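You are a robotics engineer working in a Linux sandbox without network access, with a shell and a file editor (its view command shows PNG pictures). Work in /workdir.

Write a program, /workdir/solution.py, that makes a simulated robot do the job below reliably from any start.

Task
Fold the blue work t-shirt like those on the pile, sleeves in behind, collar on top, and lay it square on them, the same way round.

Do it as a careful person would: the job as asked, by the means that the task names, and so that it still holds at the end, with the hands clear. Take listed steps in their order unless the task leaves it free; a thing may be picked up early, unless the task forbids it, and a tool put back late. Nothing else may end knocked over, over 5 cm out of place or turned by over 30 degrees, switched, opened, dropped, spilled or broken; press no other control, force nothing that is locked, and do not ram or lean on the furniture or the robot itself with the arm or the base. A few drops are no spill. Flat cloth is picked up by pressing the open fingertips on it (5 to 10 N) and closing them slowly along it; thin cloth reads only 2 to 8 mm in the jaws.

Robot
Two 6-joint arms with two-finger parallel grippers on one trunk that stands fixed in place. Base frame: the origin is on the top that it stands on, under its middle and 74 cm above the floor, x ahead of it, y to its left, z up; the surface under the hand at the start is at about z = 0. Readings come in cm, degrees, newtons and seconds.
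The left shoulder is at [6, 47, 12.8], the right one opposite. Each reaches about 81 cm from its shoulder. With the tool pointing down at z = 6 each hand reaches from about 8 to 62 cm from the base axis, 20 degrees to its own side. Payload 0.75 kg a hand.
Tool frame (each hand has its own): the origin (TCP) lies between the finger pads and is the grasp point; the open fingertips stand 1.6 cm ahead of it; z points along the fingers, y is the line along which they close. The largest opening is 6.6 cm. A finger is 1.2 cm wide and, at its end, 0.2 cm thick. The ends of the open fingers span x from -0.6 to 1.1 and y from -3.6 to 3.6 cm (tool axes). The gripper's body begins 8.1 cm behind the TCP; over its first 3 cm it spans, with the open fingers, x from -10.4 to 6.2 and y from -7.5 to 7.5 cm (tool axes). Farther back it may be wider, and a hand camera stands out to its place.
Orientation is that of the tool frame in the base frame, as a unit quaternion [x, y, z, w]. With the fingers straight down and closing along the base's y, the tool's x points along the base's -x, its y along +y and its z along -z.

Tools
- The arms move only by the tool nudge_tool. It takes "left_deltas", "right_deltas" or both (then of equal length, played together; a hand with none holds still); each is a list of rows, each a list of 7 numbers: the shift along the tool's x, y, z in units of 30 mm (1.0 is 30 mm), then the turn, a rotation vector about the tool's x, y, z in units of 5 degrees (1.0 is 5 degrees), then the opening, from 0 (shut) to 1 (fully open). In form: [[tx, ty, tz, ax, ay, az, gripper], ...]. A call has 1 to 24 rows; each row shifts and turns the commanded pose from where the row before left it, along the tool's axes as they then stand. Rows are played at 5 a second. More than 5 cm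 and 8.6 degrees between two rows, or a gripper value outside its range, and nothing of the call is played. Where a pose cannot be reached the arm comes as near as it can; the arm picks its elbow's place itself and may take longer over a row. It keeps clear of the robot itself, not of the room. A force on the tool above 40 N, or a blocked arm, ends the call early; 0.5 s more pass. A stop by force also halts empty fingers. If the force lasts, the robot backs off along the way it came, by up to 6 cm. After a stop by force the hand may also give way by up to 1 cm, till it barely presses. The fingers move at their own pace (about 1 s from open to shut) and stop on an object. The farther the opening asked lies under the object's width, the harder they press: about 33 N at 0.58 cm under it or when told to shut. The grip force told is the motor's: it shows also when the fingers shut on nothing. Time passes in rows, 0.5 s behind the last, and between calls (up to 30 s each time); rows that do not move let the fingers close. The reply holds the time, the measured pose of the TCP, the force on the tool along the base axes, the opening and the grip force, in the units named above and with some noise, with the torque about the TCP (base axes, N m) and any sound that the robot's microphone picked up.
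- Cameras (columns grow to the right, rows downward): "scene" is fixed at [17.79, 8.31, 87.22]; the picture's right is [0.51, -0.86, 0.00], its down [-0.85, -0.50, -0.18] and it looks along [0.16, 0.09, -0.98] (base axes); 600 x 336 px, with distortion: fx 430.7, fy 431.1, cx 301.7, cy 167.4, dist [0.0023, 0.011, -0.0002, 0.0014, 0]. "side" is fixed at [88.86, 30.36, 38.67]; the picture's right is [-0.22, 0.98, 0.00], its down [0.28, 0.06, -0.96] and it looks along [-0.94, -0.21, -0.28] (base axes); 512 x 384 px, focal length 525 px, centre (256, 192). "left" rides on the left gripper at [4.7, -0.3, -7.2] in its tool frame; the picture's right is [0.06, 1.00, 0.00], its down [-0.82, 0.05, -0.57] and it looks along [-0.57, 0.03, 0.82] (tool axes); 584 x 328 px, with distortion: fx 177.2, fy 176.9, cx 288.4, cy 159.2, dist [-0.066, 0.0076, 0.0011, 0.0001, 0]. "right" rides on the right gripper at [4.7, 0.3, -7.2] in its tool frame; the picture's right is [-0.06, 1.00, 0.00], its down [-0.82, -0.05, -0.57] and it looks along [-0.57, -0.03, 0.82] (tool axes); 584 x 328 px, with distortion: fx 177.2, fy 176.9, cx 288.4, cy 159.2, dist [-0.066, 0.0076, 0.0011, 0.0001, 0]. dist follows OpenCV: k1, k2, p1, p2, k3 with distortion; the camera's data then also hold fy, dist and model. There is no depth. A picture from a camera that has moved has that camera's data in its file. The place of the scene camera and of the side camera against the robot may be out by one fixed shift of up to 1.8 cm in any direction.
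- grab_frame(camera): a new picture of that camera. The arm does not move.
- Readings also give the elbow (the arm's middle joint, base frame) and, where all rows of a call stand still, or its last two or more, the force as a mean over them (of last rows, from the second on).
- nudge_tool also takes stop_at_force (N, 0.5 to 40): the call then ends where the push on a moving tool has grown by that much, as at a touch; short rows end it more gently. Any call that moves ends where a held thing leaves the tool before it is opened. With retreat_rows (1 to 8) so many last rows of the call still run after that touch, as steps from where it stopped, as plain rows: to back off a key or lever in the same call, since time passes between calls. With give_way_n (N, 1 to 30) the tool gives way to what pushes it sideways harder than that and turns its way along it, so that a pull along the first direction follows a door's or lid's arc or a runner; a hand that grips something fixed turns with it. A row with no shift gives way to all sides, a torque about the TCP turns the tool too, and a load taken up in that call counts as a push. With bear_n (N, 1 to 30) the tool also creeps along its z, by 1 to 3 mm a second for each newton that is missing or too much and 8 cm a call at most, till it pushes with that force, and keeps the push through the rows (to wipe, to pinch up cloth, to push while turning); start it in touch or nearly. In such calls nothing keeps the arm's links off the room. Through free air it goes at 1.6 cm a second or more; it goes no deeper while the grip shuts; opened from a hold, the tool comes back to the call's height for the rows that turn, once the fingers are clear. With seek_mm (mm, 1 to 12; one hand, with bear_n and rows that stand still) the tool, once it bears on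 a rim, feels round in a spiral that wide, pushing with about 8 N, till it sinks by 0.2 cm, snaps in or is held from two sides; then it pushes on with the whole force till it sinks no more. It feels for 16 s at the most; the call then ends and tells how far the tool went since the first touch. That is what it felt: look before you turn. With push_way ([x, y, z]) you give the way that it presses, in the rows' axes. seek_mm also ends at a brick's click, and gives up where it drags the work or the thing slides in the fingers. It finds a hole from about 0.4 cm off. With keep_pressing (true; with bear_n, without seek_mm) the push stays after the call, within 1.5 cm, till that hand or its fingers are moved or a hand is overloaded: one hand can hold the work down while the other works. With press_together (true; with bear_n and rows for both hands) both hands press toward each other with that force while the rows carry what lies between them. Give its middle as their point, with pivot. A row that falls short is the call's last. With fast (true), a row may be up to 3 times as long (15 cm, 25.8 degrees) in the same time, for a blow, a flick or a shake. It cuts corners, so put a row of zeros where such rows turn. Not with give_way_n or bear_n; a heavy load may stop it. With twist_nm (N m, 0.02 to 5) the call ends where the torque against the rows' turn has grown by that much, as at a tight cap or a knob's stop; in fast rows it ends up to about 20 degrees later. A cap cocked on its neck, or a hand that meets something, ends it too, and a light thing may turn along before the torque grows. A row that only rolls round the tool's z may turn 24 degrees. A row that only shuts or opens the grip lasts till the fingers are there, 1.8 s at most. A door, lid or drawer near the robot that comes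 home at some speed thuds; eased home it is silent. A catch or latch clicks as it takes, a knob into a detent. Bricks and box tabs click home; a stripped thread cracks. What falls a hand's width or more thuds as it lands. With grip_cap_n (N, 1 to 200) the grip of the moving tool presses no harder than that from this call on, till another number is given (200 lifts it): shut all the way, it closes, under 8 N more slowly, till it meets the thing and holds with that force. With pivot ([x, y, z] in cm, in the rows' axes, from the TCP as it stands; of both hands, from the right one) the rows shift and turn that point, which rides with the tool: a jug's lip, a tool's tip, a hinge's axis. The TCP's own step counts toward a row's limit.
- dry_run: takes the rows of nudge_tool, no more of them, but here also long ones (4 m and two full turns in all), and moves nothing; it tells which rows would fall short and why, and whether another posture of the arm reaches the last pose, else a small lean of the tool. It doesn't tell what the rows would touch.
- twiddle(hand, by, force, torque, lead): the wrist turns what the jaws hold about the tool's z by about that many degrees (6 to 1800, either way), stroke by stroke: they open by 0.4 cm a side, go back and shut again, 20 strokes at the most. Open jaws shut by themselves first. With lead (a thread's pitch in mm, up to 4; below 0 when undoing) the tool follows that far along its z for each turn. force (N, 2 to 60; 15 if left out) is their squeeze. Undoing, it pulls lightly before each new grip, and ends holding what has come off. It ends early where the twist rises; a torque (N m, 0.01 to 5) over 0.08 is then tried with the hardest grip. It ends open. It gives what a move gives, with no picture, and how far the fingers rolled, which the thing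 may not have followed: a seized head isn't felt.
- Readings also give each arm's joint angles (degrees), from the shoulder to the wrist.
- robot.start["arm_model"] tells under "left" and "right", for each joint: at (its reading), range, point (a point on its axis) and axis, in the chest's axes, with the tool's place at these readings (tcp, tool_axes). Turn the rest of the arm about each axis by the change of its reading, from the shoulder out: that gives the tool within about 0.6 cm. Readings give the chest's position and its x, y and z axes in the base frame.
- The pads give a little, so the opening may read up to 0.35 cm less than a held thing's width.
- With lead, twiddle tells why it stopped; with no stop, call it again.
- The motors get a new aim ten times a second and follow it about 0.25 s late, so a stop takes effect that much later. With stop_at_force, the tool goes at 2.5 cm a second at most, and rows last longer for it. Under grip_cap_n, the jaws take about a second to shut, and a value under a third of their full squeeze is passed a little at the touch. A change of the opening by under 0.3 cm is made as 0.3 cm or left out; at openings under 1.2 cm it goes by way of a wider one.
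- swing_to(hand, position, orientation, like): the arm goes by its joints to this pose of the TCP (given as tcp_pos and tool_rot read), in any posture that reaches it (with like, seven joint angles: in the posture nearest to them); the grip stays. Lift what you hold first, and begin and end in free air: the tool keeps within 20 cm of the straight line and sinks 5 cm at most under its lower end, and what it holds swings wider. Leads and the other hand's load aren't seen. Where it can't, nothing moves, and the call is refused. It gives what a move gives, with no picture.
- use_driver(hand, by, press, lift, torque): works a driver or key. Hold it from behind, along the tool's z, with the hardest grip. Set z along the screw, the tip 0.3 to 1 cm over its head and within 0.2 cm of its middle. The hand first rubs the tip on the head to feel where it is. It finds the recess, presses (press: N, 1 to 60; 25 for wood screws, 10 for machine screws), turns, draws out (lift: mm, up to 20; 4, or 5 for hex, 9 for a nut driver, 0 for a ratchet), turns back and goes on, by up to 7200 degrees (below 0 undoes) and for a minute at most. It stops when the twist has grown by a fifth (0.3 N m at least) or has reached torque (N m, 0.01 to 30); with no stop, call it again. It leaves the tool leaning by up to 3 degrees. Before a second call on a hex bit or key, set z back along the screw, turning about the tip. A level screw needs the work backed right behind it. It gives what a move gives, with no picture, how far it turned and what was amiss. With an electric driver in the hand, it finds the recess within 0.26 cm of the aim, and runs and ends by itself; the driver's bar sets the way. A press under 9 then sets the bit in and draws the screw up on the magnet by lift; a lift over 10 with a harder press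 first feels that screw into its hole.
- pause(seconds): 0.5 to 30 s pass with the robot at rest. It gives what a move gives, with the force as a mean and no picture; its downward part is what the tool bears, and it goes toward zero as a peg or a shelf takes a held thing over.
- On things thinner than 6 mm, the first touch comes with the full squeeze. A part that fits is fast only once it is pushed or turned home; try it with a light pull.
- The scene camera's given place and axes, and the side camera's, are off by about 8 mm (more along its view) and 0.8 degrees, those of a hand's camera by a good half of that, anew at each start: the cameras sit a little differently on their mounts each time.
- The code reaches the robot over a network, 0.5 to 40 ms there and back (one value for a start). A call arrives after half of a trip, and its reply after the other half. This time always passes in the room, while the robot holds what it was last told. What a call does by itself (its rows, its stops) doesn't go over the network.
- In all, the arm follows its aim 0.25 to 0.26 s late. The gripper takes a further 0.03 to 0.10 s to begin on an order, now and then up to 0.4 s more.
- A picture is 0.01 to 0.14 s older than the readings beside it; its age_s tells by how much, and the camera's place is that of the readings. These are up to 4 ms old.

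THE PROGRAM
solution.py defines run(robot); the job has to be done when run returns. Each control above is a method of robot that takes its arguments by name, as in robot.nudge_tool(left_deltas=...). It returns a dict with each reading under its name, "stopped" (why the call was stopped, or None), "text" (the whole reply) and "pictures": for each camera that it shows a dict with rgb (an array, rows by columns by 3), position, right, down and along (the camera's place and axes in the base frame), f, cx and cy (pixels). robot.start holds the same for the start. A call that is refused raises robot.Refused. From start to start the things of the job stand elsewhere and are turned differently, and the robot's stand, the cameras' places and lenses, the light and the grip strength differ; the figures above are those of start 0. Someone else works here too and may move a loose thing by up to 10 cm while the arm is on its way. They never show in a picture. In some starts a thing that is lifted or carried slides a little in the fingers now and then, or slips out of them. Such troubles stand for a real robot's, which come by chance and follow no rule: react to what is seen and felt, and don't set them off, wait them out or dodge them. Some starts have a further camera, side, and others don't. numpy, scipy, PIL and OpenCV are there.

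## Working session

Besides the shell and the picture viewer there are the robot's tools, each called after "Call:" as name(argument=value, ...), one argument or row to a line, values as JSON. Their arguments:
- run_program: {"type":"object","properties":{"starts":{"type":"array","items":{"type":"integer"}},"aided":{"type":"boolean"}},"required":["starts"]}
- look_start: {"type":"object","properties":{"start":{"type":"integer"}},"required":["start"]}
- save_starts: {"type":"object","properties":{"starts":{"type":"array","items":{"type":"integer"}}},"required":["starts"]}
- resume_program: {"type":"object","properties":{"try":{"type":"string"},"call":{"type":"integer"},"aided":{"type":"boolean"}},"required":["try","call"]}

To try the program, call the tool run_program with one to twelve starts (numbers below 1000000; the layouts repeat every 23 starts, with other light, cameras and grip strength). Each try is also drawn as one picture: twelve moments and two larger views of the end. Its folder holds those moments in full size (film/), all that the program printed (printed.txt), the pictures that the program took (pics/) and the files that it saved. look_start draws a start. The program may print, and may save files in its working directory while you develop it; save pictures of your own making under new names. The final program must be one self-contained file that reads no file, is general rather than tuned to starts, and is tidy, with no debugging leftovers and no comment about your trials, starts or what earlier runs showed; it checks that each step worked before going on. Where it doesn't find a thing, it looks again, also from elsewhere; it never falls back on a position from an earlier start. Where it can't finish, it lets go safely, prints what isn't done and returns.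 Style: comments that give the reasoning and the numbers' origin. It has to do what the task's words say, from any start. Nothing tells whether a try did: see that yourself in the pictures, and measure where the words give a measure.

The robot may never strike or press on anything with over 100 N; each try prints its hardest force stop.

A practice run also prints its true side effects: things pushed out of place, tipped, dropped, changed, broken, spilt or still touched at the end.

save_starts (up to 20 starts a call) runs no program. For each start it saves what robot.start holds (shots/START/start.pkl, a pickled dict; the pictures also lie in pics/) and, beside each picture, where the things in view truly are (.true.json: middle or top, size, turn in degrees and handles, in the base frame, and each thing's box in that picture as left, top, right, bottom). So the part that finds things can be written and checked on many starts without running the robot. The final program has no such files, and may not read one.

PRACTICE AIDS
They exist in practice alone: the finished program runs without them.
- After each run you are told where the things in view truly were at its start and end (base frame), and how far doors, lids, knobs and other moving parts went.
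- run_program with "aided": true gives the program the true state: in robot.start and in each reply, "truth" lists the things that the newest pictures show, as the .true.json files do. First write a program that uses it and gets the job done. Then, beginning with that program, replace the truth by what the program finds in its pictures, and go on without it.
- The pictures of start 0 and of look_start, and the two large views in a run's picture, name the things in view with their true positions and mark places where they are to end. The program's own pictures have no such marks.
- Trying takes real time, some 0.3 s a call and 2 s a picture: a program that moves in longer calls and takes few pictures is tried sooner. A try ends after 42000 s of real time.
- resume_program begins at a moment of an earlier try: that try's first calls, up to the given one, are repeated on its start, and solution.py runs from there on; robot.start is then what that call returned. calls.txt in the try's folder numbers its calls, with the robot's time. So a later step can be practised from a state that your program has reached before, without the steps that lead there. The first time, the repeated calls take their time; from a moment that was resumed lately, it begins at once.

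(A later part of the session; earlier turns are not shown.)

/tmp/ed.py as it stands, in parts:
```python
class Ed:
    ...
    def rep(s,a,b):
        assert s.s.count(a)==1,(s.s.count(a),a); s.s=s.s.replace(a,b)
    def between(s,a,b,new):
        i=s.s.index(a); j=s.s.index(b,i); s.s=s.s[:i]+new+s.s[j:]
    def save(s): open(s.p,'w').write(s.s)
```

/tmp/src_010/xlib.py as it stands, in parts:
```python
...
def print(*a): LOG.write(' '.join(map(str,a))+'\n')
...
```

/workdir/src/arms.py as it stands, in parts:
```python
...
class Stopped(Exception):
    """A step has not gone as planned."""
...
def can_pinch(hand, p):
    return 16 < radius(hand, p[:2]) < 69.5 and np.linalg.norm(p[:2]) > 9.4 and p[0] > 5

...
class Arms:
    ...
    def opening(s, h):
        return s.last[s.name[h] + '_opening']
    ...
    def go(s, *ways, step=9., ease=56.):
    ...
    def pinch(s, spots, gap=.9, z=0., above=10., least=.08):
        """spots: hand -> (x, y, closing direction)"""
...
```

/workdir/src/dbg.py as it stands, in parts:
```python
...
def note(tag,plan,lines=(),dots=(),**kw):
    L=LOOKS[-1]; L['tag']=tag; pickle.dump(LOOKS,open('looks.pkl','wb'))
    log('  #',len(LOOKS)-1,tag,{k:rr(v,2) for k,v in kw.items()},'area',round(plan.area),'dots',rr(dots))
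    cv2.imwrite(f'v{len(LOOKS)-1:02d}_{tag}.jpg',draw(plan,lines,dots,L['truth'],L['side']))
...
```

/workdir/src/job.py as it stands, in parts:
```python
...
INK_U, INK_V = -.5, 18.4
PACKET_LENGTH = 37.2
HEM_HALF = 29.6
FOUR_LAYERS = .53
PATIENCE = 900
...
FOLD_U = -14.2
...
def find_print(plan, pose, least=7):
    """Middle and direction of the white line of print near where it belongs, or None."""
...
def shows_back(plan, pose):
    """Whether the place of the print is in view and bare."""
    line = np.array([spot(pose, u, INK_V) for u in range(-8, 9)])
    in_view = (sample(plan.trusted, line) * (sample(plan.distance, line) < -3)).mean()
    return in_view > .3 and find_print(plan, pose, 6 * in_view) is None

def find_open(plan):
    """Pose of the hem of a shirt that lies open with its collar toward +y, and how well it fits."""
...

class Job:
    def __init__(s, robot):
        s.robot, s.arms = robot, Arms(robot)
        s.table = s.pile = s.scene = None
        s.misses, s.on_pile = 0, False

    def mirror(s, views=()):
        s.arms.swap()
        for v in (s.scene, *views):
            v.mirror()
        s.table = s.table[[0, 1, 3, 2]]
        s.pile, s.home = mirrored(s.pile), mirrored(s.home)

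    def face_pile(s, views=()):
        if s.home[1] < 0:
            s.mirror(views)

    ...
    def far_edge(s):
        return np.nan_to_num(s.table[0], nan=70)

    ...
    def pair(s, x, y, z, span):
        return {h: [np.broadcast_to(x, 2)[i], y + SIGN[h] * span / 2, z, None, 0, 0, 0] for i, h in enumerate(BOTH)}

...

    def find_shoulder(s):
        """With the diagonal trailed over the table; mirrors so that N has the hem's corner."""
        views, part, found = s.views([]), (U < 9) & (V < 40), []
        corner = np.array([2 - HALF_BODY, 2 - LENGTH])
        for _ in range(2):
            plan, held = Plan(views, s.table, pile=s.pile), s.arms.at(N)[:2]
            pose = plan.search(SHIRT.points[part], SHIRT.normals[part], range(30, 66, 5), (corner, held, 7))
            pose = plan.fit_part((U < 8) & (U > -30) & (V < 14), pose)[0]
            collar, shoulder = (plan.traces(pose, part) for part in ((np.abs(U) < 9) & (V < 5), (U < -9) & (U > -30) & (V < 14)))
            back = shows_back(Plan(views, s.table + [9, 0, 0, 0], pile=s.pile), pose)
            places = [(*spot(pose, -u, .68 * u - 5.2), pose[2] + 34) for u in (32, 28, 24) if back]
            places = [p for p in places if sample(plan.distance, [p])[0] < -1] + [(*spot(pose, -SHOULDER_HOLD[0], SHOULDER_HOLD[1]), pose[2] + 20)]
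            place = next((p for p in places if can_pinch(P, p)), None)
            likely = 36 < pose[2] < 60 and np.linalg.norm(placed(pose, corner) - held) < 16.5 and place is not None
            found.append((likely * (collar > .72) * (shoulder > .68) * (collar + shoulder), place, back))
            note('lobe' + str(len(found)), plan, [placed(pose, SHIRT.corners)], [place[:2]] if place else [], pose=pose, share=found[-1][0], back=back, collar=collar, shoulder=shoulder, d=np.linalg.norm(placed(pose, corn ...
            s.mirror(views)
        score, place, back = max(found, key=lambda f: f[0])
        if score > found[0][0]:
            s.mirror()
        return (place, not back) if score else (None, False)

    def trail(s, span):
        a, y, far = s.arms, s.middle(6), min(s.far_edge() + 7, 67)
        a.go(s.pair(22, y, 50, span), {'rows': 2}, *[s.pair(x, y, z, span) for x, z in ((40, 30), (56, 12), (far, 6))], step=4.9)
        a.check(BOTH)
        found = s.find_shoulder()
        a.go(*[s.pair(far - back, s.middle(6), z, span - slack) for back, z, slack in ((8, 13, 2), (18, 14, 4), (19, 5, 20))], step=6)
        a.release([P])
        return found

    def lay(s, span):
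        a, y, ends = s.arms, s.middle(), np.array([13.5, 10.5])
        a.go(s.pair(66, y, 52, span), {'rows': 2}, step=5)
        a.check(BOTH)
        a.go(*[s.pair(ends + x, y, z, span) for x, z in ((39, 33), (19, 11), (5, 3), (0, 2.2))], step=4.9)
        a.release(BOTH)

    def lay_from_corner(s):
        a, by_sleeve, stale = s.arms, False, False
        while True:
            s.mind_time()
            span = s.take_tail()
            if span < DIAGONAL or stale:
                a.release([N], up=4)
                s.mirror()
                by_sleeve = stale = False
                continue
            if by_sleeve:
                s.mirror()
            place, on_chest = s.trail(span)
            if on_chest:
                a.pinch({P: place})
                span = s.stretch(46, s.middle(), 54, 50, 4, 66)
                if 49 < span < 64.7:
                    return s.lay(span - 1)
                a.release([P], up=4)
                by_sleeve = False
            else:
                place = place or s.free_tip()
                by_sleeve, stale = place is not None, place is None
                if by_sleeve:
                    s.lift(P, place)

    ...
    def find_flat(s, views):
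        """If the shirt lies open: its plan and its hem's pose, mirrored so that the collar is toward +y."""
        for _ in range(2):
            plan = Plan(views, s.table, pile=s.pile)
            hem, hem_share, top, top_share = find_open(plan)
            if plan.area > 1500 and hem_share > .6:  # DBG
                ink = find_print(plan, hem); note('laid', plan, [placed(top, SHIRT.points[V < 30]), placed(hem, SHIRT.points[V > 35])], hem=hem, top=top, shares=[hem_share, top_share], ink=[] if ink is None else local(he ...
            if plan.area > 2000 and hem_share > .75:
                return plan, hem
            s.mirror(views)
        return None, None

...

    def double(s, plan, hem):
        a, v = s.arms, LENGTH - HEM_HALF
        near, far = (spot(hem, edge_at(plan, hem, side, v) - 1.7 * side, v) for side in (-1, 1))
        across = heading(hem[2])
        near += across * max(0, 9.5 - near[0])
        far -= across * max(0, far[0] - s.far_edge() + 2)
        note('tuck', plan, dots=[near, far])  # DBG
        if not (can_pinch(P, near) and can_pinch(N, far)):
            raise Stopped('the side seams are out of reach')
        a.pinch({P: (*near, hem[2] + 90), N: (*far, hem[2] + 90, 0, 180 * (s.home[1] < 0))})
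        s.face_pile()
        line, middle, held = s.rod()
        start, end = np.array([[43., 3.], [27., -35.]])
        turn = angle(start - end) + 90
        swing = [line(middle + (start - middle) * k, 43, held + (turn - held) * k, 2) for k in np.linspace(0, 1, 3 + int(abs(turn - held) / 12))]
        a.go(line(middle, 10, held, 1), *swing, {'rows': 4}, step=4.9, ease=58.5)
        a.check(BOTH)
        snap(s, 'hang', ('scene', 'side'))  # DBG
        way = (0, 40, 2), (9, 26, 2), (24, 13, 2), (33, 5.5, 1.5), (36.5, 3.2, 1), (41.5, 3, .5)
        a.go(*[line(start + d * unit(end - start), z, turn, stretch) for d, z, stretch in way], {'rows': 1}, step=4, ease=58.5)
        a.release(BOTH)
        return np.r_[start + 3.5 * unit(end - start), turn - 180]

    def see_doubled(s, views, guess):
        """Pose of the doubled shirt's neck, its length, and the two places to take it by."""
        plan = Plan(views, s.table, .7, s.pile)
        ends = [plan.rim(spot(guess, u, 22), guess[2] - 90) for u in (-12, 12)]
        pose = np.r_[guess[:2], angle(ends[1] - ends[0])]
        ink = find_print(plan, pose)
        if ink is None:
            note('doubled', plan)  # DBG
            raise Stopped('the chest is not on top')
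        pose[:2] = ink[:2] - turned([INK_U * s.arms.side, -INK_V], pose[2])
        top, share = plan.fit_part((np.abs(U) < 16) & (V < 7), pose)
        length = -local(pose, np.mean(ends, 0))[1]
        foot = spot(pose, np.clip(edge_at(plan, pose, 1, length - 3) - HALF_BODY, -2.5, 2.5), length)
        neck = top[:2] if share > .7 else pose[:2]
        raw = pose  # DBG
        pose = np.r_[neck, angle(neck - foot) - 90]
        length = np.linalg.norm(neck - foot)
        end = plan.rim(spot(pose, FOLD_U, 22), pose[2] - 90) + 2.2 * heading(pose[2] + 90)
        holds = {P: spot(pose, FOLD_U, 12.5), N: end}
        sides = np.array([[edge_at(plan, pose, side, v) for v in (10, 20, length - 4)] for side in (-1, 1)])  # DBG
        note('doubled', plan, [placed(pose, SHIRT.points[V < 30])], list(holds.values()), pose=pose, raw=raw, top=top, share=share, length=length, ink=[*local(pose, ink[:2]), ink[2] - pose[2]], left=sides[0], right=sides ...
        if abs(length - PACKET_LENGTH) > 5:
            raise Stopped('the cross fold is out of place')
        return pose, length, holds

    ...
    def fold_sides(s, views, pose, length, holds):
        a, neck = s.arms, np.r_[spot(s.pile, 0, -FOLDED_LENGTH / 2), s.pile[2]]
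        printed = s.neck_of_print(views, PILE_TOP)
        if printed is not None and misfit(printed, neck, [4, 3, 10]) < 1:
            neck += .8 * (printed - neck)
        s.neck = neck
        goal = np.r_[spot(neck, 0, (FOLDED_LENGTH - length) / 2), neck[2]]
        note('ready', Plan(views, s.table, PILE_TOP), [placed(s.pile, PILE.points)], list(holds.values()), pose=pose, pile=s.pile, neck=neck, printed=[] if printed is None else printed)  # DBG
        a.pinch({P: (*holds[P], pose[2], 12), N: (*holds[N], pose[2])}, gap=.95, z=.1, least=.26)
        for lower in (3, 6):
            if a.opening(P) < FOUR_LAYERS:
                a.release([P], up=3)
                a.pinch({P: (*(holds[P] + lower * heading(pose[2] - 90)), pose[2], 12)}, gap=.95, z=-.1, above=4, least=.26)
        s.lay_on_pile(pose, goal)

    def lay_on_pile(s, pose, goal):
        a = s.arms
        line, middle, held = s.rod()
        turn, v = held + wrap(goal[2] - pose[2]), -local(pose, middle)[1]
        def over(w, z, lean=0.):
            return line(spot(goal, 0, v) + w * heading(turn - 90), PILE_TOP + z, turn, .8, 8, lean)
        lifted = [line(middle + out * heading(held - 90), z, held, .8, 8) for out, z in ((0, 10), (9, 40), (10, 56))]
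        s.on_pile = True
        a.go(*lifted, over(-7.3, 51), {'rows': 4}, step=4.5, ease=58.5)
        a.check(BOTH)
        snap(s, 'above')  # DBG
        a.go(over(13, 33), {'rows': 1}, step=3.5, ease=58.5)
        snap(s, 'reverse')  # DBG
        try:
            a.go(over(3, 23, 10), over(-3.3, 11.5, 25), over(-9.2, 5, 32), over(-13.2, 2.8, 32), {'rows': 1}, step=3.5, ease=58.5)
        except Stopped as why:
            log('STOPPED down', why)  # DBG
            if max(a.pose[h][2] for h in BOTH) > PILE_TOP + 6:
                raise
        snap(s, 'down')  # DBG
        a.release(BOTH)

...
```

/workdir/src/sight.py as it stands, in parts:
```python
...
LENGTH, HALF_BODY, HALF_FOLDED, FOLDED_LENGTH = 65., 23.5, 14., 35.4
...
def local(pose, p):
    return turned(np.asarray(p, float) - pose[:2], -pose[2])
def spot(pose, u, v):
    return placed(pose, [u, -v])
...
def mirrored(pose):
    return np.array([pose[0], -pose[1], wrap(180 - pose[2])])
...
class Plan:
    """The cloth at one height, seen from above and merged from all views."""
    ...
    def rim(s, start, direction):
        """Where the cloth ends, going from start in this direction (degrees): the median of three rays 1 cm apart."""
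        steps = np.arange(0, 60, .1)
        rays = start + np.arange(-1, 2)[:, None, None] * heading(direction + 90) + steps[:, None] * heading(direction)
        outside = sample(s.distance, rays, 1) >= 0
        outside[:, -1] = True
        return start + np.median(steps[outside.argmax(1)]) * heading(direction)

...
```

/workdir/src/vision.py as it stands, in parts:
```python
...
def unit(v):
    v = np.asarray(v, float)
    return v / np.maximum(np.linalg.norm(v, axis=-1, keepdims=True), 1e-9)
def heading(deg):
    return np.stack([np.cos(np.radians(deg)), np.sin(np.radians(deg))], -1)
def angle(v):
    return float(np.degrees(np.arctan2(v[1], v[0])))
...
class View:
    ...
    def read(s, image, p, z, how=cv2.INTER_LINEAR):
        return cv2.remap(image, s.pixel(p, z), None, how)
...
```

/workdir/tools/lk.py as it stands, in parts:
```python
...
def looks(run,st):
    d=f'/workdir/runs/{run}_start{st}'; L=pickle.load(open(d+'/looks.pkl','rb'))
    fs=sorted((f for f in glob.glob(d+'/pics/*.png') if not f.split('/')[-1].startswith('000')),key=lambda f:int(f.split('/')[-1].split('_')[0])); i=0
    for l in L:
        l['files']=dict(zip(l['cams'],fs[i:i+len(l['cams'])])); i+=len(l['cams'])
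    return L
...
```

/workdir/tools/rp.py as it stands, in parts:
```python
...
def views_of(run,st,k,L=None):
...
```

```bash
cd /workdir; cat src/arms.py src/shove.py src/dbg.py; cat tools/ed.py; cat solution.py
```

```text
from sight import *
import time  # DBG
from dbg import *  # DBG

P, N = 'P', 'N'
BOTH = (P, N)
SIGN = {P: 1, N: -1}
SHOULDER = {h: np.array([6., 47. * SIGN[h], 12.8]) for h in BOTH}
UPPER, FORE, HAND = 30.58, 30.0, 19.97
DOWN = Rot.from_quat([0, 1, 0, 0])
OUT = 'outward'
MIRROR = np.array([1, -1, 1, -1, 1, 1, -1])
TILTS = np.arange(-30., 135., .5)

class Stopped(Exception):
    """A step has not gone as planned."""

def azimuth(hand, p):
    return angle(np.asarray(p[:2]) - SHOULDER[hand][:2])

def radius(hand, p):
    return np.linalg.norm(np.asarray(p)[..., :2] - SHOULDER[hand][:2], axis=-1)

def leant(lean):
    """The turn that swings fingers from straight down toward lean (degrees along x and y)."""
    return Rot.from_rotvec(np.asarray(lean, float) @ [[0, -1, 0], [1, 0, 0]], degrees=True)

def posture(hand, q, ease):
    """The orientation of pose q, tilted outward as far as the reach needs; None if nothing reaches."""
    out = heading(azimuth(hand, q))
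    turns = leant(TILTS[:, None] * out) * (leant(q[5:]) * Rot.from_euler('z', q[3], degrees=True) * DOWN)
    fingers = turns.apply([0, 0, 1])
    wrist = q[:3] - HAND * fingers - SHOULDER[hand]
    r, d = np.linalg.norm(wrist[:, :2], axis=1), np.linalg.norm(wrist, axis=1)
    c = np.clip(d, 5, UPPER + FORE - 1e-6)
    upper = np.arctan2(r, wrist[:, 2]) - np.arccos((UPPER**2 + c * c - FORE**2) / (2 * UPPER * c))
    fore = upper + np.pi - np.arccos((UPPER**2 + FORE**2 - c * c) / (2 * UPPER * FORE))
    ahead = (unit(wrist[:, :2]) * fingers[:, :2]).sum(1)
    aside = np.abs((unit(wrist[:, :2]) * fingers[:, 1::-1]) @ [1, -1])
    under = ahead * np.cos(fore) - fingers[:, 2] * np.sin(fore) + .5 * aside
    bend = np.degrees(np.arccos(np.clip(ahead * np.sin(fore) + fingers[:, 2] * np.cos(fore), -1, 1)))
    ok = (d < 59.6) & (under > .2) & (bend < 120) & (np.degrees(upper) < 79) & (wrist[:, :2] @ out > 5)
    if not ok.any():
        return None
    cost = np.abs(TILTS) + 3 * np.maximum(d - ease, 0)**2 + .05 * np.maximum(35 - bend, 0)**2
    return turns[int(np.argmin(np.where(ok, cost, np.inf)))]

def can_pinch(hand, p):
    return 16 < radius(hand, p[:2]) < 69.5 and np.linalg.norm(p[:2]) > 9.4 and p[0] > 5

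def stance(hand, p, along, wish=0., about=0.):
    """Twist, pitch and lean that put both fingertips level on p and close them as nearly along `along` as the reach allows."""
    a = azimuth(hand, p)
    shy = 40 * SIGN[hand] * (np.linalg.norm(p[:2]) < 16)
    for off in (shy + wrap(along - a - 90 - shy, 180)) * np.linspace(1, 0, 10):
        for pitch in np.arange(wish, 33 if off else 60):
            lean = pitch * heading(a + off)
            if np.linalg.norm(p - HAND * leant(lean).apply([0, 0, -1]) - SHOULDER[hand]) < 58.6:
                return a + off + about, pitch, lean
    raise Stopped('a spot is out of reach')

class Arms:
    """pose = x, y, z, twist, grip, lean along x, lean along y, in the mirrored frame"""
    def __init__(s, robot):
        s.robot, s.side, s.last = robot, 1, robot.start
        s.name = {P: 'left', N: 'right'}
        s.pose, s.rot = {}, {}
        for h in BOTH:
            s.sync(h)
    def swap(s):
        s.side = -s.side
        s.name, s.rot = ({P: d[N], N: d[P]} for d in (s.name, s.rot))
        s.pose = {P: s.pose[N] * MIRROR, N: s.pose[P] * MIRROR}
    def mirror(s, p):
        return np.array(p, float) * [1, s.side, 1]
    def mirror_turn(s, turn):
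        return Rot.from_quat(turn.as_quat() * [s.side, 1, s.side, 1])
    def at(s, h):
        return s.mirror(s.last[s.name[h] + '_tcp_pos'])
    def opening(s, h):
        return s.last[s.name[h] + '_opening']
    def holds(s, h):
        return s.pose[h][4] == 0 and s.opening(h) > .08
    def check(s, hands):
        if not all(s.holds(h) for h in hands):
            raise Stopped('the shirt has slipped out')
    def sync(s, h):
        s.rot[h] = Rot.from_quat(s.last[s.name[h] + '_tool_rot'])
        x, y, z, w = (s.mirror_turn(s.rot[h]) * DOWN.inv()).as_quat()
        a = azimuth(h, s.at(h))
        twist = a + wrap(2 * np.degrees(np.arctan2(z, w)) - a)
        s.pose[h] = np.r_[s.at(h), twist, min(1., s.opening(h) / 6.6) if s.opening(h) > 1.6 else 0., 0., 0.]
    def reachable(s, h, q, ease):
        q = q.copy()
        q[3] = np.clip(q[3], azimuth(h, q) - 160, azimuth(h, q) + 160)
        for _ in range(120):
            turn = posture(h, q, ease)
            if turn is not None:
                return q, s.mirror_turn(turn)
            d = q[:3] - SHOULDER[h]
            q[:3] += -.3 * unit(d) if np.linalg.norm(d) > 62 else .3 * unit(d * [1, 1, 0])
        raise Stopped('a pose is out of reach')
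    def go(s, *ways, step=9., ease=56.):
        hands = [h for h in BOTH if any(h in w for w in ways)]
        cur = {h: s.pose[h].copy() for h in hands}
        rows, poses, fast = {h: [] for h in hands}, [], False
        pos, rot = {h: s.pose[h][:3].copy() for h in hands}, {h: s.rot[h] for h in hands}
        for w in ways:
            goal = {h: cur[h].copy() for h in hands}
            for h in hands:
                for i, v in enumerate(w.get(h, ())):
                    if v is not None:
                        goal[h][i] = azimuth(h, goal[h]) if v is OUT else v
            n = w.get('rows') or int(np.ceil(max(1, *[np.linalg.norm(goal[h][:3] - cur[h][:3]) / w.get('step', step) for h in hands])))
            for k in range(1, n + 1):
                aim = {h: s.reachable(h, cur[h] + (goal[h] - cur[h]) * k / n, w.get('ease', ease)) for h in hands}
                if k == n: [log('   clipped', h, rr(goal[h][:3]), rr(aim[h][0][:3])) for h in hands if np.linalg.norm(aim[h][0][:3] - goal[h][:3]) > .5]  # DBG
                turn = {h: (rot[h].inv() * aim[h][1]).as_rotvec() for h in hands}
                parts = int(np.ceil(max(1, *[max(np.degrees(np.linalg.norm(turn[h])) / 22, np.linalg.norm(aim[h][0][:3] - pos[h]) / 14) for h in hands])))
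                shift = {h: (aim[h][0][:3] - pos[h]) / parts for h in hands}
                for _ in range(parts):
                    for h in hands:
                        rv = turn[h] / parts
                        rows[h].append([float(v) for v in (*rot[h].inv().apply(s.mirror(shift[h])) / 3, *np.degrees(rv) / 5, np.clip(aim[h][0][4], 0, 1))])
                        fast |= bool(np.linalg.norm(shift[h]) > 4.95 or np.degrees(np.linalg.norm(rv)) > 8.5)
                        pos[h], rot[h] = pos[h] + shift[h], rot[h] * Rot.from_rotvec(rv)
                    poses.append({h: (np.r_[pos[h], aim[h][0][3:]], rot[h]) for h in hands})
            cur = goal
        for i in range(0, len(poses), 24):
            try:
                s.last = s.robot.nudge_tool(**{s.name[h] + '_deltas': rows[h][i:i + 24] for h in hands}, fast=fast)
            except s.robot.Refused as refusal:
                raise Stopped(str(refusal))
            for h, (q, turn) in poses[min(i + 24, len(poses)) - 1].items():
                s.pose[h], s.rot[h] = q, turn
            log_move(s, hands, len(poses))  # DBG
            if s.last['stopped'] or 'out of reach' in s.last['text']:
                for h in hands:
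                    s.sync(h)
                raise Stopped(s.last['stopped'] or 'a row fell short')
    def pinch(s, spots, gap=.9, z=0., above=10., least=.08):
        """spots: hand -> (x, y, closing direction)"""
        for deeper in (0, .2, .35):
            def at(share, up=0.):
                way = {}
                for h, (x, y, *how) in spots.items():
                    twist, pitch, lean = stance(h, np.array([x, y, z + 1]), *how)
                    press = min(.8, radius(h, [x, y]) / 50) + deeper
                    way[h] = [x, y, z + up + heading(pitch) @ [1.8, .7] - press, twist, gap * share, *lean]
                return way
            def shut(*shares):
                return [{**at(share), 'rows': 1} for share in shares]
            try:
                s.go(at(1, 2.5 if deeper else above), at(1, 2.5), {**at(1), 'rows': 2}, *shut(*np.linspace(1, 0, 2 + round(5 * gap)), 0, 0), ease=58.8)
            except Stopped as why:
                if 'left the tool' not in str(why):
                    raise
                s.go(*shut(0, 0, 0), ease=58.8)
            spots = {h: place for h, place in spots.items() if s.opening(h) <= (least if deeper < .3 else .08)}
            if not spots:
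                return
            s.release(spots, up=2)
        raise Stopped('the pinch is empty')
    def release(s, hands, gap=.45, up=12):
        """Open, and draw back along the fingers."""
        fingers = {h: s.mirror(s.rot[h].apply([0, 0, 1])) for h in hands}
        def back(by, rise=0.):
            return {h: [*(s.pose[h][:3] - by * fingers[h] + [0, 0, rise]), None, gap] for h in hands}
        s.go({**back(.1), 'rows': 1}, {**back(.5), 'rows': 3}, back(min(up, 4)), *[back(4, up - 4)] * int(up > 4), step=4.5, ease=58.8)
from arms import *
from scipy.spatial import cKDTree

GYRATION = 178.
FACES = np.array([14.2, 18.4, 14.2, 18.4])
SHOVES = np.array([[(face, offset, skew, length) for length in range(0, 43, 2)]
                   for face, most in enumerate((11, 9, 11, 2)) for offset in (-11, -9, -5, -2, 0, 2, 5, 9, 11) if abs(offset) <= most
                   for skew in (-18, -9, 0, 9, 18)], float)
RIM = np.array([(14.5 * a, 19 * b) for a in np.linspace(-1, 1, 6) for b in np.linspace(-1, 1, 7) if max(abs(a), abs(b)) == 1])

def shoved(pose, shove, share=1.):
    """The pile's pose after this share of a shove, the point that is touched, and the inward direction there."""
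    face, offset, skew, length = np.moveaxis(shove, -1, 0)
    depth = FACES[face.astype(int)]
    turn = np.degrees(-(depth * np.sin(np.radians(skew)) + offset * np.cos(np.radians(skew))) / GYRATION * length * share)
    inward = pose[2] + 90 * face
    middle = pose[:2] + (length * share * np.sinc(turn / 360))[..., None] * heading(inward + skew + turn / 2)
    touch = middle - depth[..., None] * heading(inward + turn) + offset[..., None] * heading(inward + turn + 90)
    return np.concatenate([middle, (pose[2] + turn)[..., None]], -1), touch, inward + turn

def misfit(pose, goal, slack):
    return np.abs(wrap(pose - goal) / slack).max(-1)

class Route:
    """What it costs, in shoves, to take the pile from anywhere to one goal."""
    def __init__(s, goal, slack, table, from_cloth, lean):
        s.goal, s.slack, s.lean, s.edges = goal, slack, lean, np.nan_to_num(table, nan=99)
        mast, plates = np.linalg.norm(GRID, axis=-1), np.min([radius(h, GRID) for h in BOTH], 0)
        s.pile_room = np.min([from_cloth - 1, mast - 7.5, plates - 12.5], 0).astype(np.float32)
        s.hand_room = np.min([from_cloth - 4.5, mast - 11, plates - 19], 0).astype(np.float32)
        s.limit = np.minimum(s.edges - [13, 9, 14, 14], [50, 99, max(57, goal[1] + 3), 99])
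        s.tightest = min(0, sample(s.pile_room, placed(goal, RIM)).min() - 1)
        last = s.moves(goal, -1)[0]
        last[:, 3] *= 1.3
        before = np.concatenate([s.moves(node[:3], -1)[0] + [0, 0, 0, node[3]] for node in s.thinned(last, [3, 3, 12])] + [last])
        s.tree = cKDTree(s.scaled(np.r_[[[*goal, 1]], last, s.thinned(before, [1, 1, 4])]))

    @staticmethod
    def thinned(nodes, cell_size):
        nodes = nodes[np.argsort(nodes[:, 3])]
        return nodes[np.unique(np.round(nodes[:, :3] / cell_size) @ [1e6, 1e3, 1], return_index=True)[1]]

    def scaled(s, nodes):
        return np.c_[wrap(nodes[:, :3] - s.goal) / [1, 1, 4], nodes[:, 3]]

    def moves(s, pose, sense, lenient=0.):
        """The shoves that start (sense 1) or end (-1) at this pose: their other ends and costs, the shoves, and the hands that can do them."""
        def room(image, p):
            q = cell(p).astype(np.float32)[..., ::-1]
            return cv2.remap(image, q.reshape(len(q), -1, 2).copy(), None, cv2.INTER_NEAREST).reshape(q.shape[:-1])
        now, touch, inward = shoved(pose, SHOVES, sense)
        into, across = heading(inward), heading(now[..., 2])[..., None, :]
        clear = room(s.pile_room, now[..., None, :2] + RIM[:, :1] * across + RIM[:, 1:] * across[..., ::-1] * [-1, 1]).min(-1)
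        hand = touch - 3 * into
        wrist = touch - (1 + HAND * np.sin(np.radians(s.lean))) * into
        free = (clear > min(s.tightest, clear[0, 0] - .5) - lenient) & (room(s.hand_room, hand) > -lenient / 2) & (room(s.hand_room, wrist) > -1.5)
        free &= (now[..., :2] @ SIDES.T < np.maximum(s.limit, SIDES @ pose[:2] + 1) + lenient).all(-1)
        free &= (touch @ SIDES.T + 3.3 * np.abs(into[..., ::-1] @ SIDES.T) < s.edges - .5).all(-1)
        able = []
        for h in BOTH:
            outward = (unit(wrist - SHOULDER[h][:2]) * into).sum(-1).clip(0, 1)
            able.append(free & (radius(h, wrist) < 57 + 6 * outward + lenient / 2) & ((hand[..., 0] > 12) | (hand[..., 1] * SIGN[h] > 0)))
        able = np.logical_and.accumulate(able, -1)
        ok = able.any(0) & (SHOVES[..., 3] > 0)
        _, _, skew, length = SHOVES[ok].T
        return np.c_[now[ok], 1 + .008 * length + .0006 * np.abs(skew) * (length + 10)], SHOVES[ok], able[:, ok].T

    def next_shove(s, pose, barred=()):
        """The best shove from here and the hand for it; None if none helps."""
        def to_go(ends):
            near = misfit(ends[:, :3], s.goal, s.slack)
            return np.minimum(s.tree.query(s.scaled(ends * [1, 1, 1, 0]), p=1)[0], np.where(near < .9, 2.5 * near**2, np.inf))
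        best = np.inf, None
        for lenient in (0, 2):
            ends, shoves, able = s.moves(pose, 1, lenient)
            if len(ends):
                costs = ends[:, 3] + to_go(ends) + .5 * lenient + 9 * np.isin(shoves[:, 0], barred)
                k = costs.argmin()
                if costs[k] < best[0]:
                    touch = shoved(pose, shoves[k], .5)[1]
                    best = costs[k], (shoves[k], min((h for h, ok in zip(BOTH, able[k]) if ok), key=lambda h: radius(h, touch)))
        return best[1]
import time, os, pickle, numpy as np, cv2
import sight as S
LOG=open('log.txt','a',buffering=1); T0=time.time()
try: ST=int(os.getcwd().split('start')[-1].split('_')[0])
except ValueError: ST=0
LOOKS=[]
def log(*a): LOG.write(' '.join(map(str,a))+'\n')
def rr(v,n=1): return np.round(np.array(v,float),n).tolist()
def log_move(s,hands,n):
    L=s.last
    log(f"t={L['time']} w={time.time()-T0:.0f} n={n}", *[f"{h}{rr(s.pose[h][[0,1,2,3]])} t{np.degrees(np.arccos(np.clip(-s.rot[h].apply([0,0,1])[2],-1,1))):.0f} e{rr(s.at(h)-s.pose[h][:3])} F{rr(s.mirror(L[s.name[h]+'_contact_force']),0)} o{s.opening(h)}" for h in hands])
    ex=[l for l in L['text'].split('\n') if l.strip() and (not l.startswith(('left','right','time','chest','stops so')) or 'reach' in l)]
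    if ex: log('    >>',ex)
def remember(job,replies):
    tr={}
    for r in replies:
        for t in r.get('truth',[]):
            if t['name'].startswith('blue'): tr['tee']=t
            elif t['name'].startswith('folded'): tr['slab%d'%min(2,t['centre'][2]//2)]=t
    LOOKS.append(dict(cams=[list(r['pictures'])[0] for r in replies],side=job.arms.side,truth=tr,table=job.table,pile=job.pile,pose={h:q.copy() for h,q in job.arms.pose.items()},tag=None))
    pickle.dump(LOOKS,open('looks.pkl','wb'))
    if 'tee' in tr: t=tr['tee']; log('  # truth',{k:t[k] for k in ('centre','own_corners','neck','lies_open','top_z','corners') if k in t})
    if len(replies)>1: log('  # slabs',job.arms.side,[tr[k]['centre']+[tr[k].get('yaw')] for k in sorted(tr) if k!='tee'])
def draw(plan,lines=(),dots=(),truth=None,side=1):
    im=np.clip(plan.rgb*300,0,255).astype(np.uint8)[:,:,::-1].copy(); im=cv2.resize(im,None,fx=2,fy=2,interpolation=cv2.INTER_CUBIC)
    C=lambda p:(S.cell(np.array(p,float))[...,::-1]*2+.5).round().astype(np.int32)
    for x in range(0,70,10):
        for y in range(-80,81,10): cv2.circle(im,tuple(C([x,y]).tolist()),3 if x*y==0 else 1,(90,90,90),-1)
    for l,c in zip(lines,[(0,0,255),(0,200,0),(0,160,255),(255,0,255)]*3): cv2.polylines(im,[C(l)],False,c,1,cv2.LINE_AA)
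    for d in dots: cv2.circle(im,tuple(C(d).tolist()),4,(0,255,255),-1)
    if truth and 'tee' in truth:
        for k in truth['tee']['own_corners']+[truth['tee']['neck']]: cv2.circle(im,tuple(C([k[0],k[1]*side]).tolist()),3,(255,0,255),-1)
    return im[::-1,::-1]
def note(tag,plan,lines=(),dots=(),**kw):
    L=LOOKS[-1]; L['tag']=tag; pickle.dump(LOOKS,open('looks.pkl','wb'))
    log('  #',len(LOOKS)-1,tag,{k:rr(v,2) for k,v in kw.items()},'area',round(plan.area),'dots',rr(dots))
    cv2.imwrite(f'v{len(LOOKS)-1:02d}_{tag}.jpg',draw(plan,lines,dots,L['truth'],L['side']))
def snap(job,tag,cams=('scene','side')):
    rs=[]
    for c in cams:
        try: rs.append(job.robot.grab_frame(camera=c))
        except job.robot.Refused: pass
    remember(job,rs); LOOKS[-1]['tag']=tag; pickle.dump(LOOKS,open('looks.pkl','wb')); log('  #',len(LOOKS)-1,tag)
def robot_time(job): return job.arms.last['time']
class Ed:
    def __init__(s,p): s.p=p; s.s=open(p).read()
    def rep(s,a,b):
        assert s.s.count(a)==1,(s.s.count(a),a); s.s=s.s.replace(a,b)
    def between(s,a,b,new):
        i=s.s.index(a); j=s.s.index(b,i); s.s=s.s[:i]+new+s.s[j:]
    def save(s): open(s.p,'w').write(s.s)
import sys; sys.path.insert(0,'/workdir/src')
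from job import *
```

```bash
cd /workdir; cat tools/cl.py tools/rp.py tools/nt.py; cat tools/st.py; ls runs | tail -14
```

```text
import sys,re,os; sys.path[:0]=['/workdir/tools','/workdir/src']; os.chdir('/tmp')
from rp import *
import job as J
for st in sys.argv[2:]:
    run=sys.argv[1]; L=looks(run,st); log=open(f'/workdir/runs/{run}_start{st}/log.txt').read()
    kd=[i for i,l in enumerate(L) if l['tag']=='doubled'][0]
    k=[i for i,l in enumerate(L[:kd]) if l['tag']=='tuck'][-1]
    V,l=views_of(run,st,k,L); job=J.Job.__new__(J.Job)
    dots=np.array(eval(re.findall(r"# %d tuck .*dots (.*)"%k,log)[-1]))
    for m in range(2):
        plan=Plan(V,l['table'] if m==0 else l['table'][[0,1,3,2]],pile=l['pile'] if m==0 else mirrored(l['pile'])); hem,hs,top,ts=J.find_open(plan)
        if hs>.75 and plan.area>2000: break
        [v.mirror() for v in V]
    ink=J.find_print(plan,hem); out=[]
    for side in (-1,1):
        a,b=spot(ink,14*side,-4),spot(hem,14*side,56); d=angle(a-b)
        t,e=plan.rim(a,d),plan.rim(b,d+180)
        n=unit(dots[1]-dots[0])[::-1]*[1,-1]; f=(dots[0]-t)@n/((e-t)@n)
        out+=[np.linalg.norm(e-t),f*np.linalg.norm(e-t),(1-f)*np.linalg.norm(e-t)]
    V,l=views_of(run,st,kd,L); plan=Plan(V,l['table'],.7,l['pile'])
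    pose=np.array(eval(re.search(r"# %d doubled \{'pose': (\[[^]]*\])"%kd,log)[1])); te=l['truth']['tee']; m=np.array([1,l['side']])
    ln=[np.linalg.norm(plan.rim(spot(pose,u,20),pose[2]+90)-plan.rim(spot(pose,u,20),pose[2]-90)) for u in (-14,0,14)]
    h=sorted([(local(pose,np.array(q[:2])*m)*[1,-1]).tolist() for q in te['own_corners'][:2]])
    hv=np.interp([-14,14],[h[0][0],h[1][0]],[h[0][1],h[1][1]])
    print(st,'swap' if L[k]['side']!=l['side'] or False else '    ','near',np.round(out[:3],1),'far',np.round(out[3:],1),'| doubled',np.round(ln,1),'hem v',hv.round(1),'ink',round(ink[2]-hem[2],1))
"""replay of a look: Plan from saved pictures"""
import sys,json; sys.path[:0]=['/workdir/tools','/workdir/src']
from lk import looks
from sight import *
def pic(f):
    d=json.load(open(f[:-4]+'.json')); d=d.get('camera',d) if isinstance(d.get('camera'),dict) else d
    d['rgb']=cv2.imread(f)[:,:,::-1]; return d
def views_of(run,st,k,L=None):
    L=L or looks(run,st); l0,l=next(x for x in L if 'scene' in x['files']),L[k]
    V0=[View(pic(f),l0['side']) for f in l0['files'].values()]
    register(V0,np.array([SCENE_SPREAD]+[HAND_SPREAD]*(len(V0)-1)))
    sc=V0[0]
    if l0['side']!=l['side']: sc.mirror()
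    V=[View(pic(f),l['side']) for c,f in l['files'].items() if c!='side']
    V[0].pos,V[0].axes=sc.pos,sc.axes
    if len(V)>1: register(V[1:],np.array([HAND_SPREAD]*(len(V)-1)),l['table'])
    return V,l
def plan_of(run,st,k,L=None,**kw):
    V,l=views_of(run,st,k,L); kw.setdefault('pile',l['pile'])
    return Plan(V,l['table'],**kw),l
# nt.py run starts: the packet against the top slab (truth)
import sys,pickle,numpy as np,re
sys.path.insert(0,'/workdir/src')
from sight import local,wrap
for st in sys.argv[2:]:
    L=pickle.load(open(f'/workdir/runs/{sys.argv[1]}_start{st}/looks.pkl','rb'))
    slab=None
    for i,l in enumerate(L):
        t=l['truth']
        if 'slab2' in t or 'slab2.0' in t: slab=t.get('slab2',t.get('slab2.0')); age=i
        if l['tag']=='done' and slab:
            p=np.r_[slab['centre'][:2],slab['yaw']]; te=t['tee']; sd=l['side']
            f=lambda q:np.round(local(p,np.array(q)[:2])*[sd if sd>0 else -1,1],1).tolist()
            c=sorted([f(q) for q in te['corners']],key=lambda q:(q[1]<0,q[0]))
            print(st,i,'age',i-age,'neck',f(te['neck']),'corners',c,'mid',f(te['centre']),te['centre'][2],'top',te['top_z'],te.get('size'),te.get('yaw'))
    if st==sys.argv[2]: print(slab, te)
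# st.py run starts: one line of events per start
import sys,re
for st in sys.argv[2:]:
    out=[];t=0
    for l in open(f'/workdir/runs/{sys.argv[1]}_start{st}/log.txt'):
        m=re.match(r't=([\d.]+)',l)
        if m: t=float(m[1]); continue
        if m:=re.search(r'# span ([\d.]+)',l): out.append('s'+m[1].split('.')[0])
        elif m:=re.search(r"# \d+ lobe\d.*'share': ([\d.]+)",l): out.append('L'+m[1])
        elif m:=re.search(r"# \d+ laid.*'shares': (\[[^]]*\]), 'ink': (\[[^]]*\]), 'near': (\[[^]]*\])",l): out.append(f'LAID@{t:.0f}'+''.join(m.groups()).replace(' ',''))
        elif m:=re.search(r"# \d+ (\w+)",l):
            if m[1] not in('hang','above','reverse','down','end'): out.append(m[1]+(f'@{t:.0f}' if m[1] in('heap','doubled','done') else ''))
        elif l.startswith('STOPPED'): out.append('!['+re.sub(r'stopped in row \d+ ','',l[8:].strip())[:42]+']')
        elif '# shove' in l: out.append('p')
    print(st,' '.join(out),f'END@{t:.0f}\n')
022_start8
022_start9
023_start103
023_start107
023_start24
023_start25
023_start27
023_start28
023_start29
023_start36
023_start37
023_start39
023_start40
023_start41
```

```bash
cd /workdir; cat tools/vs.py tools/hm.py; sed -n 1,200p tools/syn.py
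```

```text
# vs.py run pattern ncols scale x0 x1 y0 y1 starts... : sheet of the program's plan drawings
import sys,glob,cv2,os; sys.path.insert(0,'/workdir/tools')
from vw import sheet
run,pat,n,sc=sys.argv[1],sys.argv[2],int(sys.argv[3]),float(sys.argv[4]); x0,x1,y0,y1=map(float,sys.argv[5:9]); ims=[]
for a in sys.argv[9:]:
    st,_,ix=a.partition(':')
    fs=sorted(f for p in pat.split(',') for f in glob.glob(f'/workdir/runs/{run}_start{st}/v*_{p}.jpg'))
    if ix: fs=[fs[int(i)] for i in ix.split(',') if -len(fs)<=int(i)<len(fs)]
    for f in fs:
        im=cv2.imread(f)[int((82-x1)*8):int((82-x0)*8),int((100-y1)*8):int((100-y0)*8)]
        im=cv2.resize(im,None,fx=sc/8,fy=sc/8,interpolation=cv2.INTER_AREA); cv2.putText(im,st+' '+os.path.basename(f)[1:-4],(3,14),0,.5,(0,0,255),1); ims.append(im)
print(len(ims)); sheet(ims,n,'/workdir/out/a.png')
# hm.py run starts: true corners in the frame of the true shirt at each tagged look
import sys,pickle,numpy as np,re
sys.path.insert(0,'/workdir/src')
from sight import local,wrap,angle
for st in sys.argv[2:]:
    L=pickle.load(open(f'/workdir/runs/{sys.argv[1]}_start{st}/looks.pkl','rb'))
    log=open(f'/workdir/runs/{sys.argv[1]}_start{st}/log.txt').read()
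    for i,l in enumerate(L):
        if l['tag'] in('ready','done','tuck') and 'tee' in l['truth']:
            te=l['truth']['tee']; sd=l['side']; m=np.array([1,sd])
            if l['tag']=='ready': pose=np.array(eval(re.search(r"# %d ready \{'pose': (\[[^]]*\])"%i,log)[1])); nk=np.array(eval(re.search(r"# %d ready .*'neck': (\[[^]]*\])"%i,log)[1]))
            elif l['tag']=='tuck': pose=None
            else: pose=nk
            if pose is None: continue
            f=lambda q:np.round(local(pose,np.array(q)[:2]*m)*[1,-1],1).tolist()+[q[2]]
            print(st,l['tag'],'neck',f(te['neck']),'own',[f(q) for q in te['own_corners']],'top',te['top_z'])
            if l['tag']=='done': break
"""scripted stand-in with rendered polygons: catches coding errors only.  syn.py START [module]"""
import sys,importlib.util; sys.path[:0]=['/workdir/tools','/workdir/src']
from mock import *
import cv2
st=int(sys.argv[1]); d=f'/tmp/syn_start{st}'; os.system(f'rm -rf {d}; mkdir -p {d}'); os.chdir(d)
sp=importlib.util.spec_from_file_location('sol',sys.argv[2] if len(sys.argv)>2 else '/workdir/src/job.py'); J=importlib.util.module_from_spec(sp); sp.loader.exec_module(J)
import sight as S
J.PATIENCE=2000
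class W: pile=None; shirt=None; ink=None; z=.4; job=None
def inside(poly,p):
    m=S.filled(poly).astype(np.uint8); q=S.cell(p).astype(np.float32)[...,::-1].copy(); return cv2.remap(m,q,None,cv2.INTER_NEAREST)>0
def bar(pose,v): return S.placed(pose,np.array([[-8,-v-.9],[7,-v-.9],[7,-v+.9],[-8,-v+.9]]))
class M(Mock):
    def grab_frame(s,camera):
        if camera=='side': raise s.Refused('no')
        p=dict(s.start['pictures'][camera])
        if camera!='scene':
            R0=Rot.from_quat(s.start[camera+'_tool_rot']); R=Rot.from_quat(s.s[camera+'_tool_rot'])*R0.inv()
            p['position']=R.apply(np.array(p['position'])-s.start[camera+'_tcp_pos'])+s.s[camera+'_tcp_pos']
            for k in('right','down','along'): p[k]=R.apply(np.array(p[k]))
        h,w=p['rgb'].shape[:2]; K=np.array([[p['f'],0,p['cx']],[0,p.get('fy',p['f']),p['cy']],[0,0,1.]])
        xy=cv2.undistortPoints(np.mgrid[:h,:w][::-1].transpose(1,2,0).reshape(-1,1,2).astype(float),K,np.array(p.get('dist',[0]*5),float)).reshape(h,w,2)
        r=np.dstack([xy,np.ones((h,w))])@np.array([p['right'],p['down'],p['along']]); o=np.array(p['position'])
        at=lambda z:o[:2]+r[...,:2]*((o[2]-z)/np.maximum(-r[...,2:],.02))
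        im=np.zeros((h,w,3),np.uint8); im[:]=(110,75,60); g=at(0)
        im[(g[...,0]<W.far)&(g[...,0]>-15)&(abs(g[...,1])<80)]=(190,188,182)
        for c in S.PLATES: im[inside(c+11.04*S.heading(np.arange(22.5,360,45)),g)]=(35,35,35)
        for z in (.6,2.4,4.2,5.6): im[inside(S.placed(W.pile,S.PILE.corners),at(z))]=(55,68,100)
        nk=np.r_[S.spot(W.pile,0,-17.7),W.pile[2]]
        im[inside(bar(nk,18.4),at(5.9))]=(200,200,200); im[inside(bar(nk,22),at(5.9))]=(190,150,60)
        if W.shirt is not None: im[inside(W.shirt,at(W.z))]=(55,68,100)
        if W.ink is not None: im[inside(W.ink,at(W.z))]=(200,200,200)
        p['rgb']=im; s.s['time']+=.1
        return {'pictures':{camera:p}}
r=M(st); t=[t for t in r.truth if t['name'].startswith('folded')][0]; W.pile=np.r_[t['centre'][:2],t['yaw']]; W.far=59.3 if W.pile[1]>0 else 73
def put(poly,ink=None,z=.4):
    m=[1,W.job.arms.side if W.job else 1]; W.shirt=None if poly is None else poly*m; W.ink=None if ink is None else ink*m; W.z=z
heap=lambda c:np.array(c)+S.heading(np.arange(0,360,45))*np.array([13,7]*4)[:,None]
put(heap([36,-15*np.sign(W.pile[1])]))
count={}
def hook(name,before=None,after=None):
    f=getattr(J.Job,name)
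    def g(s,*a,**k):
        W.job=s; n=count[name]=count.get(name,0)+1; print(name,n,round(r.s['time']),end='; ',flush=True)
        if before: before(s,n)
        out=f(s,*a,**k)
        if after: after(s,n)
        return out
    setattr(J.Job,name,g)
def pushed(s,n): W.pile=s.pile.copy() if s.arms.side>0 else S.mirrored(s.pile)
hook('push_pile',after=pushed)
hook('take_tail',before=lambda s,n:put(heap([30,-12])))
def lobe(s,n):
    pose=np.array([0,0,48.]); pose[:2]=s.arms.at('N')[:2]-S.turned([-21.5,-63],48)+[6,0]
    if n==1: put(heap([45,0]))
    elif n==2: put(None)
    else: put(S.placed(pose,S.SHIRT.corners),None if n==3 else bar(pose,18.4))
hook('find_shoulder',before=lobe)
def laid(s,n):
    pose=np.array([32,32,0.]); put(S.placed(pose,S.SHIRT.corners),None if n==1 else bar(pose,18.4))
hook('lay',after=laid)
def doubled(s,n):
    pose=np.array([41.5,0,-23.]); put(S.placed(pose,np.maximum(S.SHIRT.corners,[-99,-37.3])),bar(pose,18.4))
hook('double',after=doubled)
hook('lay_on_pile',after=lambda s,n:put(heap(s.pile[:2]+[6,-12]),None,7.4) if n==1 else put(None))
hook('put_down',after=lambda s,n:put(heap([30,-20*np.sign(s.pile[1])])))
for k in('free_tip','take_off_pile','recover','take_corner','flaw'): hook(k)
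f0=J.Job.stretch
def stretch(s,x,y,z,span,step,most): f0(s,x,y,z,span,step,most); return 74 if most>70 else 58
J.Job.stretch=stretch
J.run(r); print('\nEND',r.s['time'],W.pile,t['centre'],t['yaw'])
```

```bash
cd /workdir; cat > /tmp/e1.py <<'EOF'
import sys; sys.path.insert(0,'/workdir/tools')
from ed import Ed
e=Ed('/workdir/src/job.py')
e.rep('''PACKET_LENGTH = 37.2
HEM_HALF = 29.6
''','''PACKET_LENGTH = 35.
''')
e.rep("    return in_view > .3 and find_print(plan, pose, 6 * in_view) is None","    return in_view > .3 and find_print(plan, pose, .6) is None")
e.rep('''class Job:
''','''def cross_fold(plan, hem, ink):
    """Two points of the line of the cross fold, one on each of the lines of the side folds."""
    points = []
    for u in (-HALF_FOLDED, HALF_FOLDED):
        upper, lower = spot(ink, u, -4), spot(hem, u, LENGTH - 9)
        down = angle(lower - upper)
        top, foot = plan.rim(upper, down + 180), plan.rim(lower, down)
        from_top = np.median([30.9, np.linalg.norm(foot - top) - 32.6, np.linalg.norm(upper - top) + 20.])
        log('  # cross', u, rr([np.linalg.norm(foot - top), np.linalg.norm(upper - top), from_top]))  # DBG
        points.append(top + from_top * heading(down))
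    return np.array(points)

class Job:
''')
e.rep('''    def find_shoulder(s):
''','''    def find_shoulder(s, turned_over):
''')
e.rep("            back = shows_back(","            back = not turned_over and shows_back(")
e.rep("    def trail(s, span):","    def trail(s, span, turned_over):")
e.rep("found = s.find_shoulder()","found = s.find_shoulder(turned_over)")
e.rep('''        a.go(*[s.pair(ends + x, y, z, span) for x, z in ((39, 33), (19, 11), (5, 3), (0, 2.2))], step=4.9)
''','''        last = min(span - 1.5, 61)
        ways = ((39, 33, 0), (19, 11, .5), (5, 3, 1), (0, 2.2, 1))
        aside = np.clip(y, last / 2 - 31.1, 32.3 - last / 2) - y
        a.go(*[s.pair(ends + x, y + share * aside, z, span + share * (last - span)) for x, z, share in ways], step=4.9)
''')
e.rep('''        a, by_sleeve, stale = s.arms, False, False
''','''        a, by_sleeve, stale, turned_over = s.arms, False, False, False
''')
e.rep("place, on_chest = s.trail(span)","place, on_chest = s.trail(span, turned_over)\n            turned_over = place is not None and not on_chest")
e.rep("                by_sleeve = stale = False\n","                by_sleeve = stale = turned_over = False\n")
e.rep("                    return plan, hem\n                side","                    return plan, cross_fold(plan, hem, ink)\n                side")
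e.between("    def double(s, plan, hem):","        s.face_pile()\n        line, middle","""    def double(s, plan, crease):
        a, across = s.arms, angle(crease[1] - crease[0])
        near, far = (plan.rim(crease.mean(0), way) - np.arange(1.7, 12, .3)[:, None] * heading(way) for way in (across + 180, across))
        near = next((p for p in near if p[0] > 9.5 and can_pinch(P, p)), None)
        far = next((p for p in far if p[0] < s.far_edge() - 2 and can_pinch(N, p)), None)
        if near is None or far is None:
            raise Stopped('the side seams are out of reach')
        note('tuck', plan, dots=[near, far])  # DBG
        a.pinch({P: (*near, across + 90), N: (*far, across + 90, 0, 180 * (s.home[1] < 0))})
""")
e.rep("holds = {P: spot(pose, FOLD_U, 12.5), N: end}","holds = {P: spot(pose, FOLD_U, np.clip(2 * length - 61, 7, 14)), N: end}")
e.rep("        if abs(length - PACKET_LENGTH) > 5:","        if abs(length - PACKET_LENGTH) > 4:")
e.rep("for lower in (3, 6):","for lower in (2.5, 5):")
e.rep("        s.lay_on_pile(pose, goal)\n","        log('  # hold', a.opening(P), a.opening(N), rr(local(pose, a.pose[P][:2])), rr(local(pose, a.pose[N][:2])))  # DBG\n        s.lay_on_pile(pose, goal)\n")
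e.rep("goal = np.r_[spot(neck, 0, (FOLDED_LENGTH - length) / 2), neck[2]]","goal = np.r_[spot(neck, 0, (FOLDED_LENGTH - length) / 2 - .6), neck[2]]")
e.rep("PILE_TOP + z, turn, .8, 8, lean)","PILE_TOP + z, turn, 1.3, 8, lean)")
e.rep("z, held, .8, 8) for out, z","z, held, 1.3, 8) for out, z")
e.save()
EOF
python3 /tmp/e1.py; cat > tools/cl2.py <<'EOF'
import sys,re,os; sys.path[:0]=['/workdir/tools','/workdir/src']; os.chdir('/tmp')
from rp import *
import job as J
for st in sys.argv[2:]:
    run=sys.argv[1]; L=looks(run,st); log=open(f'/workdir/runs/{run}_start{st}/log.txt').read()
    kd=[i for i,l in enumerate(L) if l['tag']=='doubled'][0]
    k=[i for i,l in enumerate(L[:kd]) if l['tag']=='tuck'][-1]
    V,l=views_of(run,st,k,L)
    dots=np.array(eval(re.findall(r"# %d tuck .*dots (.*)"%k,log)[-1]))
    for m in range(2):
        plan=Plan(V,l['table'] if m==0 else l['table'][[0,1,3,2]],pile=l['pile'] if m==0 else mirrored(l['pile'])); hem,hs,top,ts=J.find_open(plan)
        if hs>.75 and plan.area>2000: break
        [v.mirror() for v in V]
    ink=J.find_print(plan,hem); out=[]
    for side in (-1,1):
        a,b=spot(ink,14*side,-4),spot(hem,14*side,56); d=angle(a-b)
        t,e=plan.rim(a,d),plan.rim(b,d+180)
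        n=unit(dots[1]-dots[0])[::-1]*[1,-1]; f=(dots[0]-t)@n/((e-t)@n)
        out+=[np.linalg.norm(e-t),np.linalg.norm(a-t),f*np.linalg.norm(e-t)]
    c=J.cross_fold(plan,hem,ink)
    print(st,np.round(out,1),c.round(1).tolist(),round(angle(c[1]-c[0]),1),hem.round(1),dots.tolist())
EOF
python3 tools/cl2.py 023 24 25 27 103 37 39 40 41
```

```text
24 [60.4  5.7 31.2 63.5  9.5 34. ] [[14.4, 2.5], [42.4, 2.3]] -0.4 [30.1 34.7  0.2] [[11.3, -0.8], [52.2, -0.7]]
25 [62.7 11.4 33.4 63.  12.3 33.5] [[15.7, 5.6], [43.7, 6.2]] 1.2 [28.6 38.7  1. ] [[11.3, 3.0], [52.3, 3.7]]
27 [62.8 10.9 33.2 62.7 11.5 33.2] [[18.2, 1.0], [46.2, 2.5]] 3.2 [30.6 34.9  3.5] [[12.6, -1.6], [53.4, 0.6]]
103 [60.9 11.9 31.2 63.5 10.3 34. ] [[15.4, 1.7], [43.3, 1.9]] 0.4 [33.  35.3 -5.4] [[12.5, 1.7], [51.8, -2.0]]
37 [59.6 10.3 30.4 62.9 10.9 33.3] [[14.2, -3.7], [42.3, -3.5]] 0.6 [31.2 30.4 -4.3] [[11.3, -3.6], [50.6, -6.5]]
39 [63.5 11.4 33.6 64.6 11.6 35.1] [[16.6, 3.1], [44.6, 2.4]] -1.6 [33.4 34.9 -3.3] [[11.0, 0.8], [53.3, -1.7]]
40 [64.1 11.5 34.2 63.6 11.  34. ] [[16.6, 2.3], [44.6, 3.9]] 3.3 [29.5 35.6  2.8] [[12.0, -0.7], [53.2, 1.3]]
41 [64.5 12.7 34.9 63.6 10.5 33.9] [[16.6, 6.4], [44.5, 7.8]] 2.8 [27.7 39.4  2.8] [[12.3, 3.2], [51.9, 5.1]]
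```

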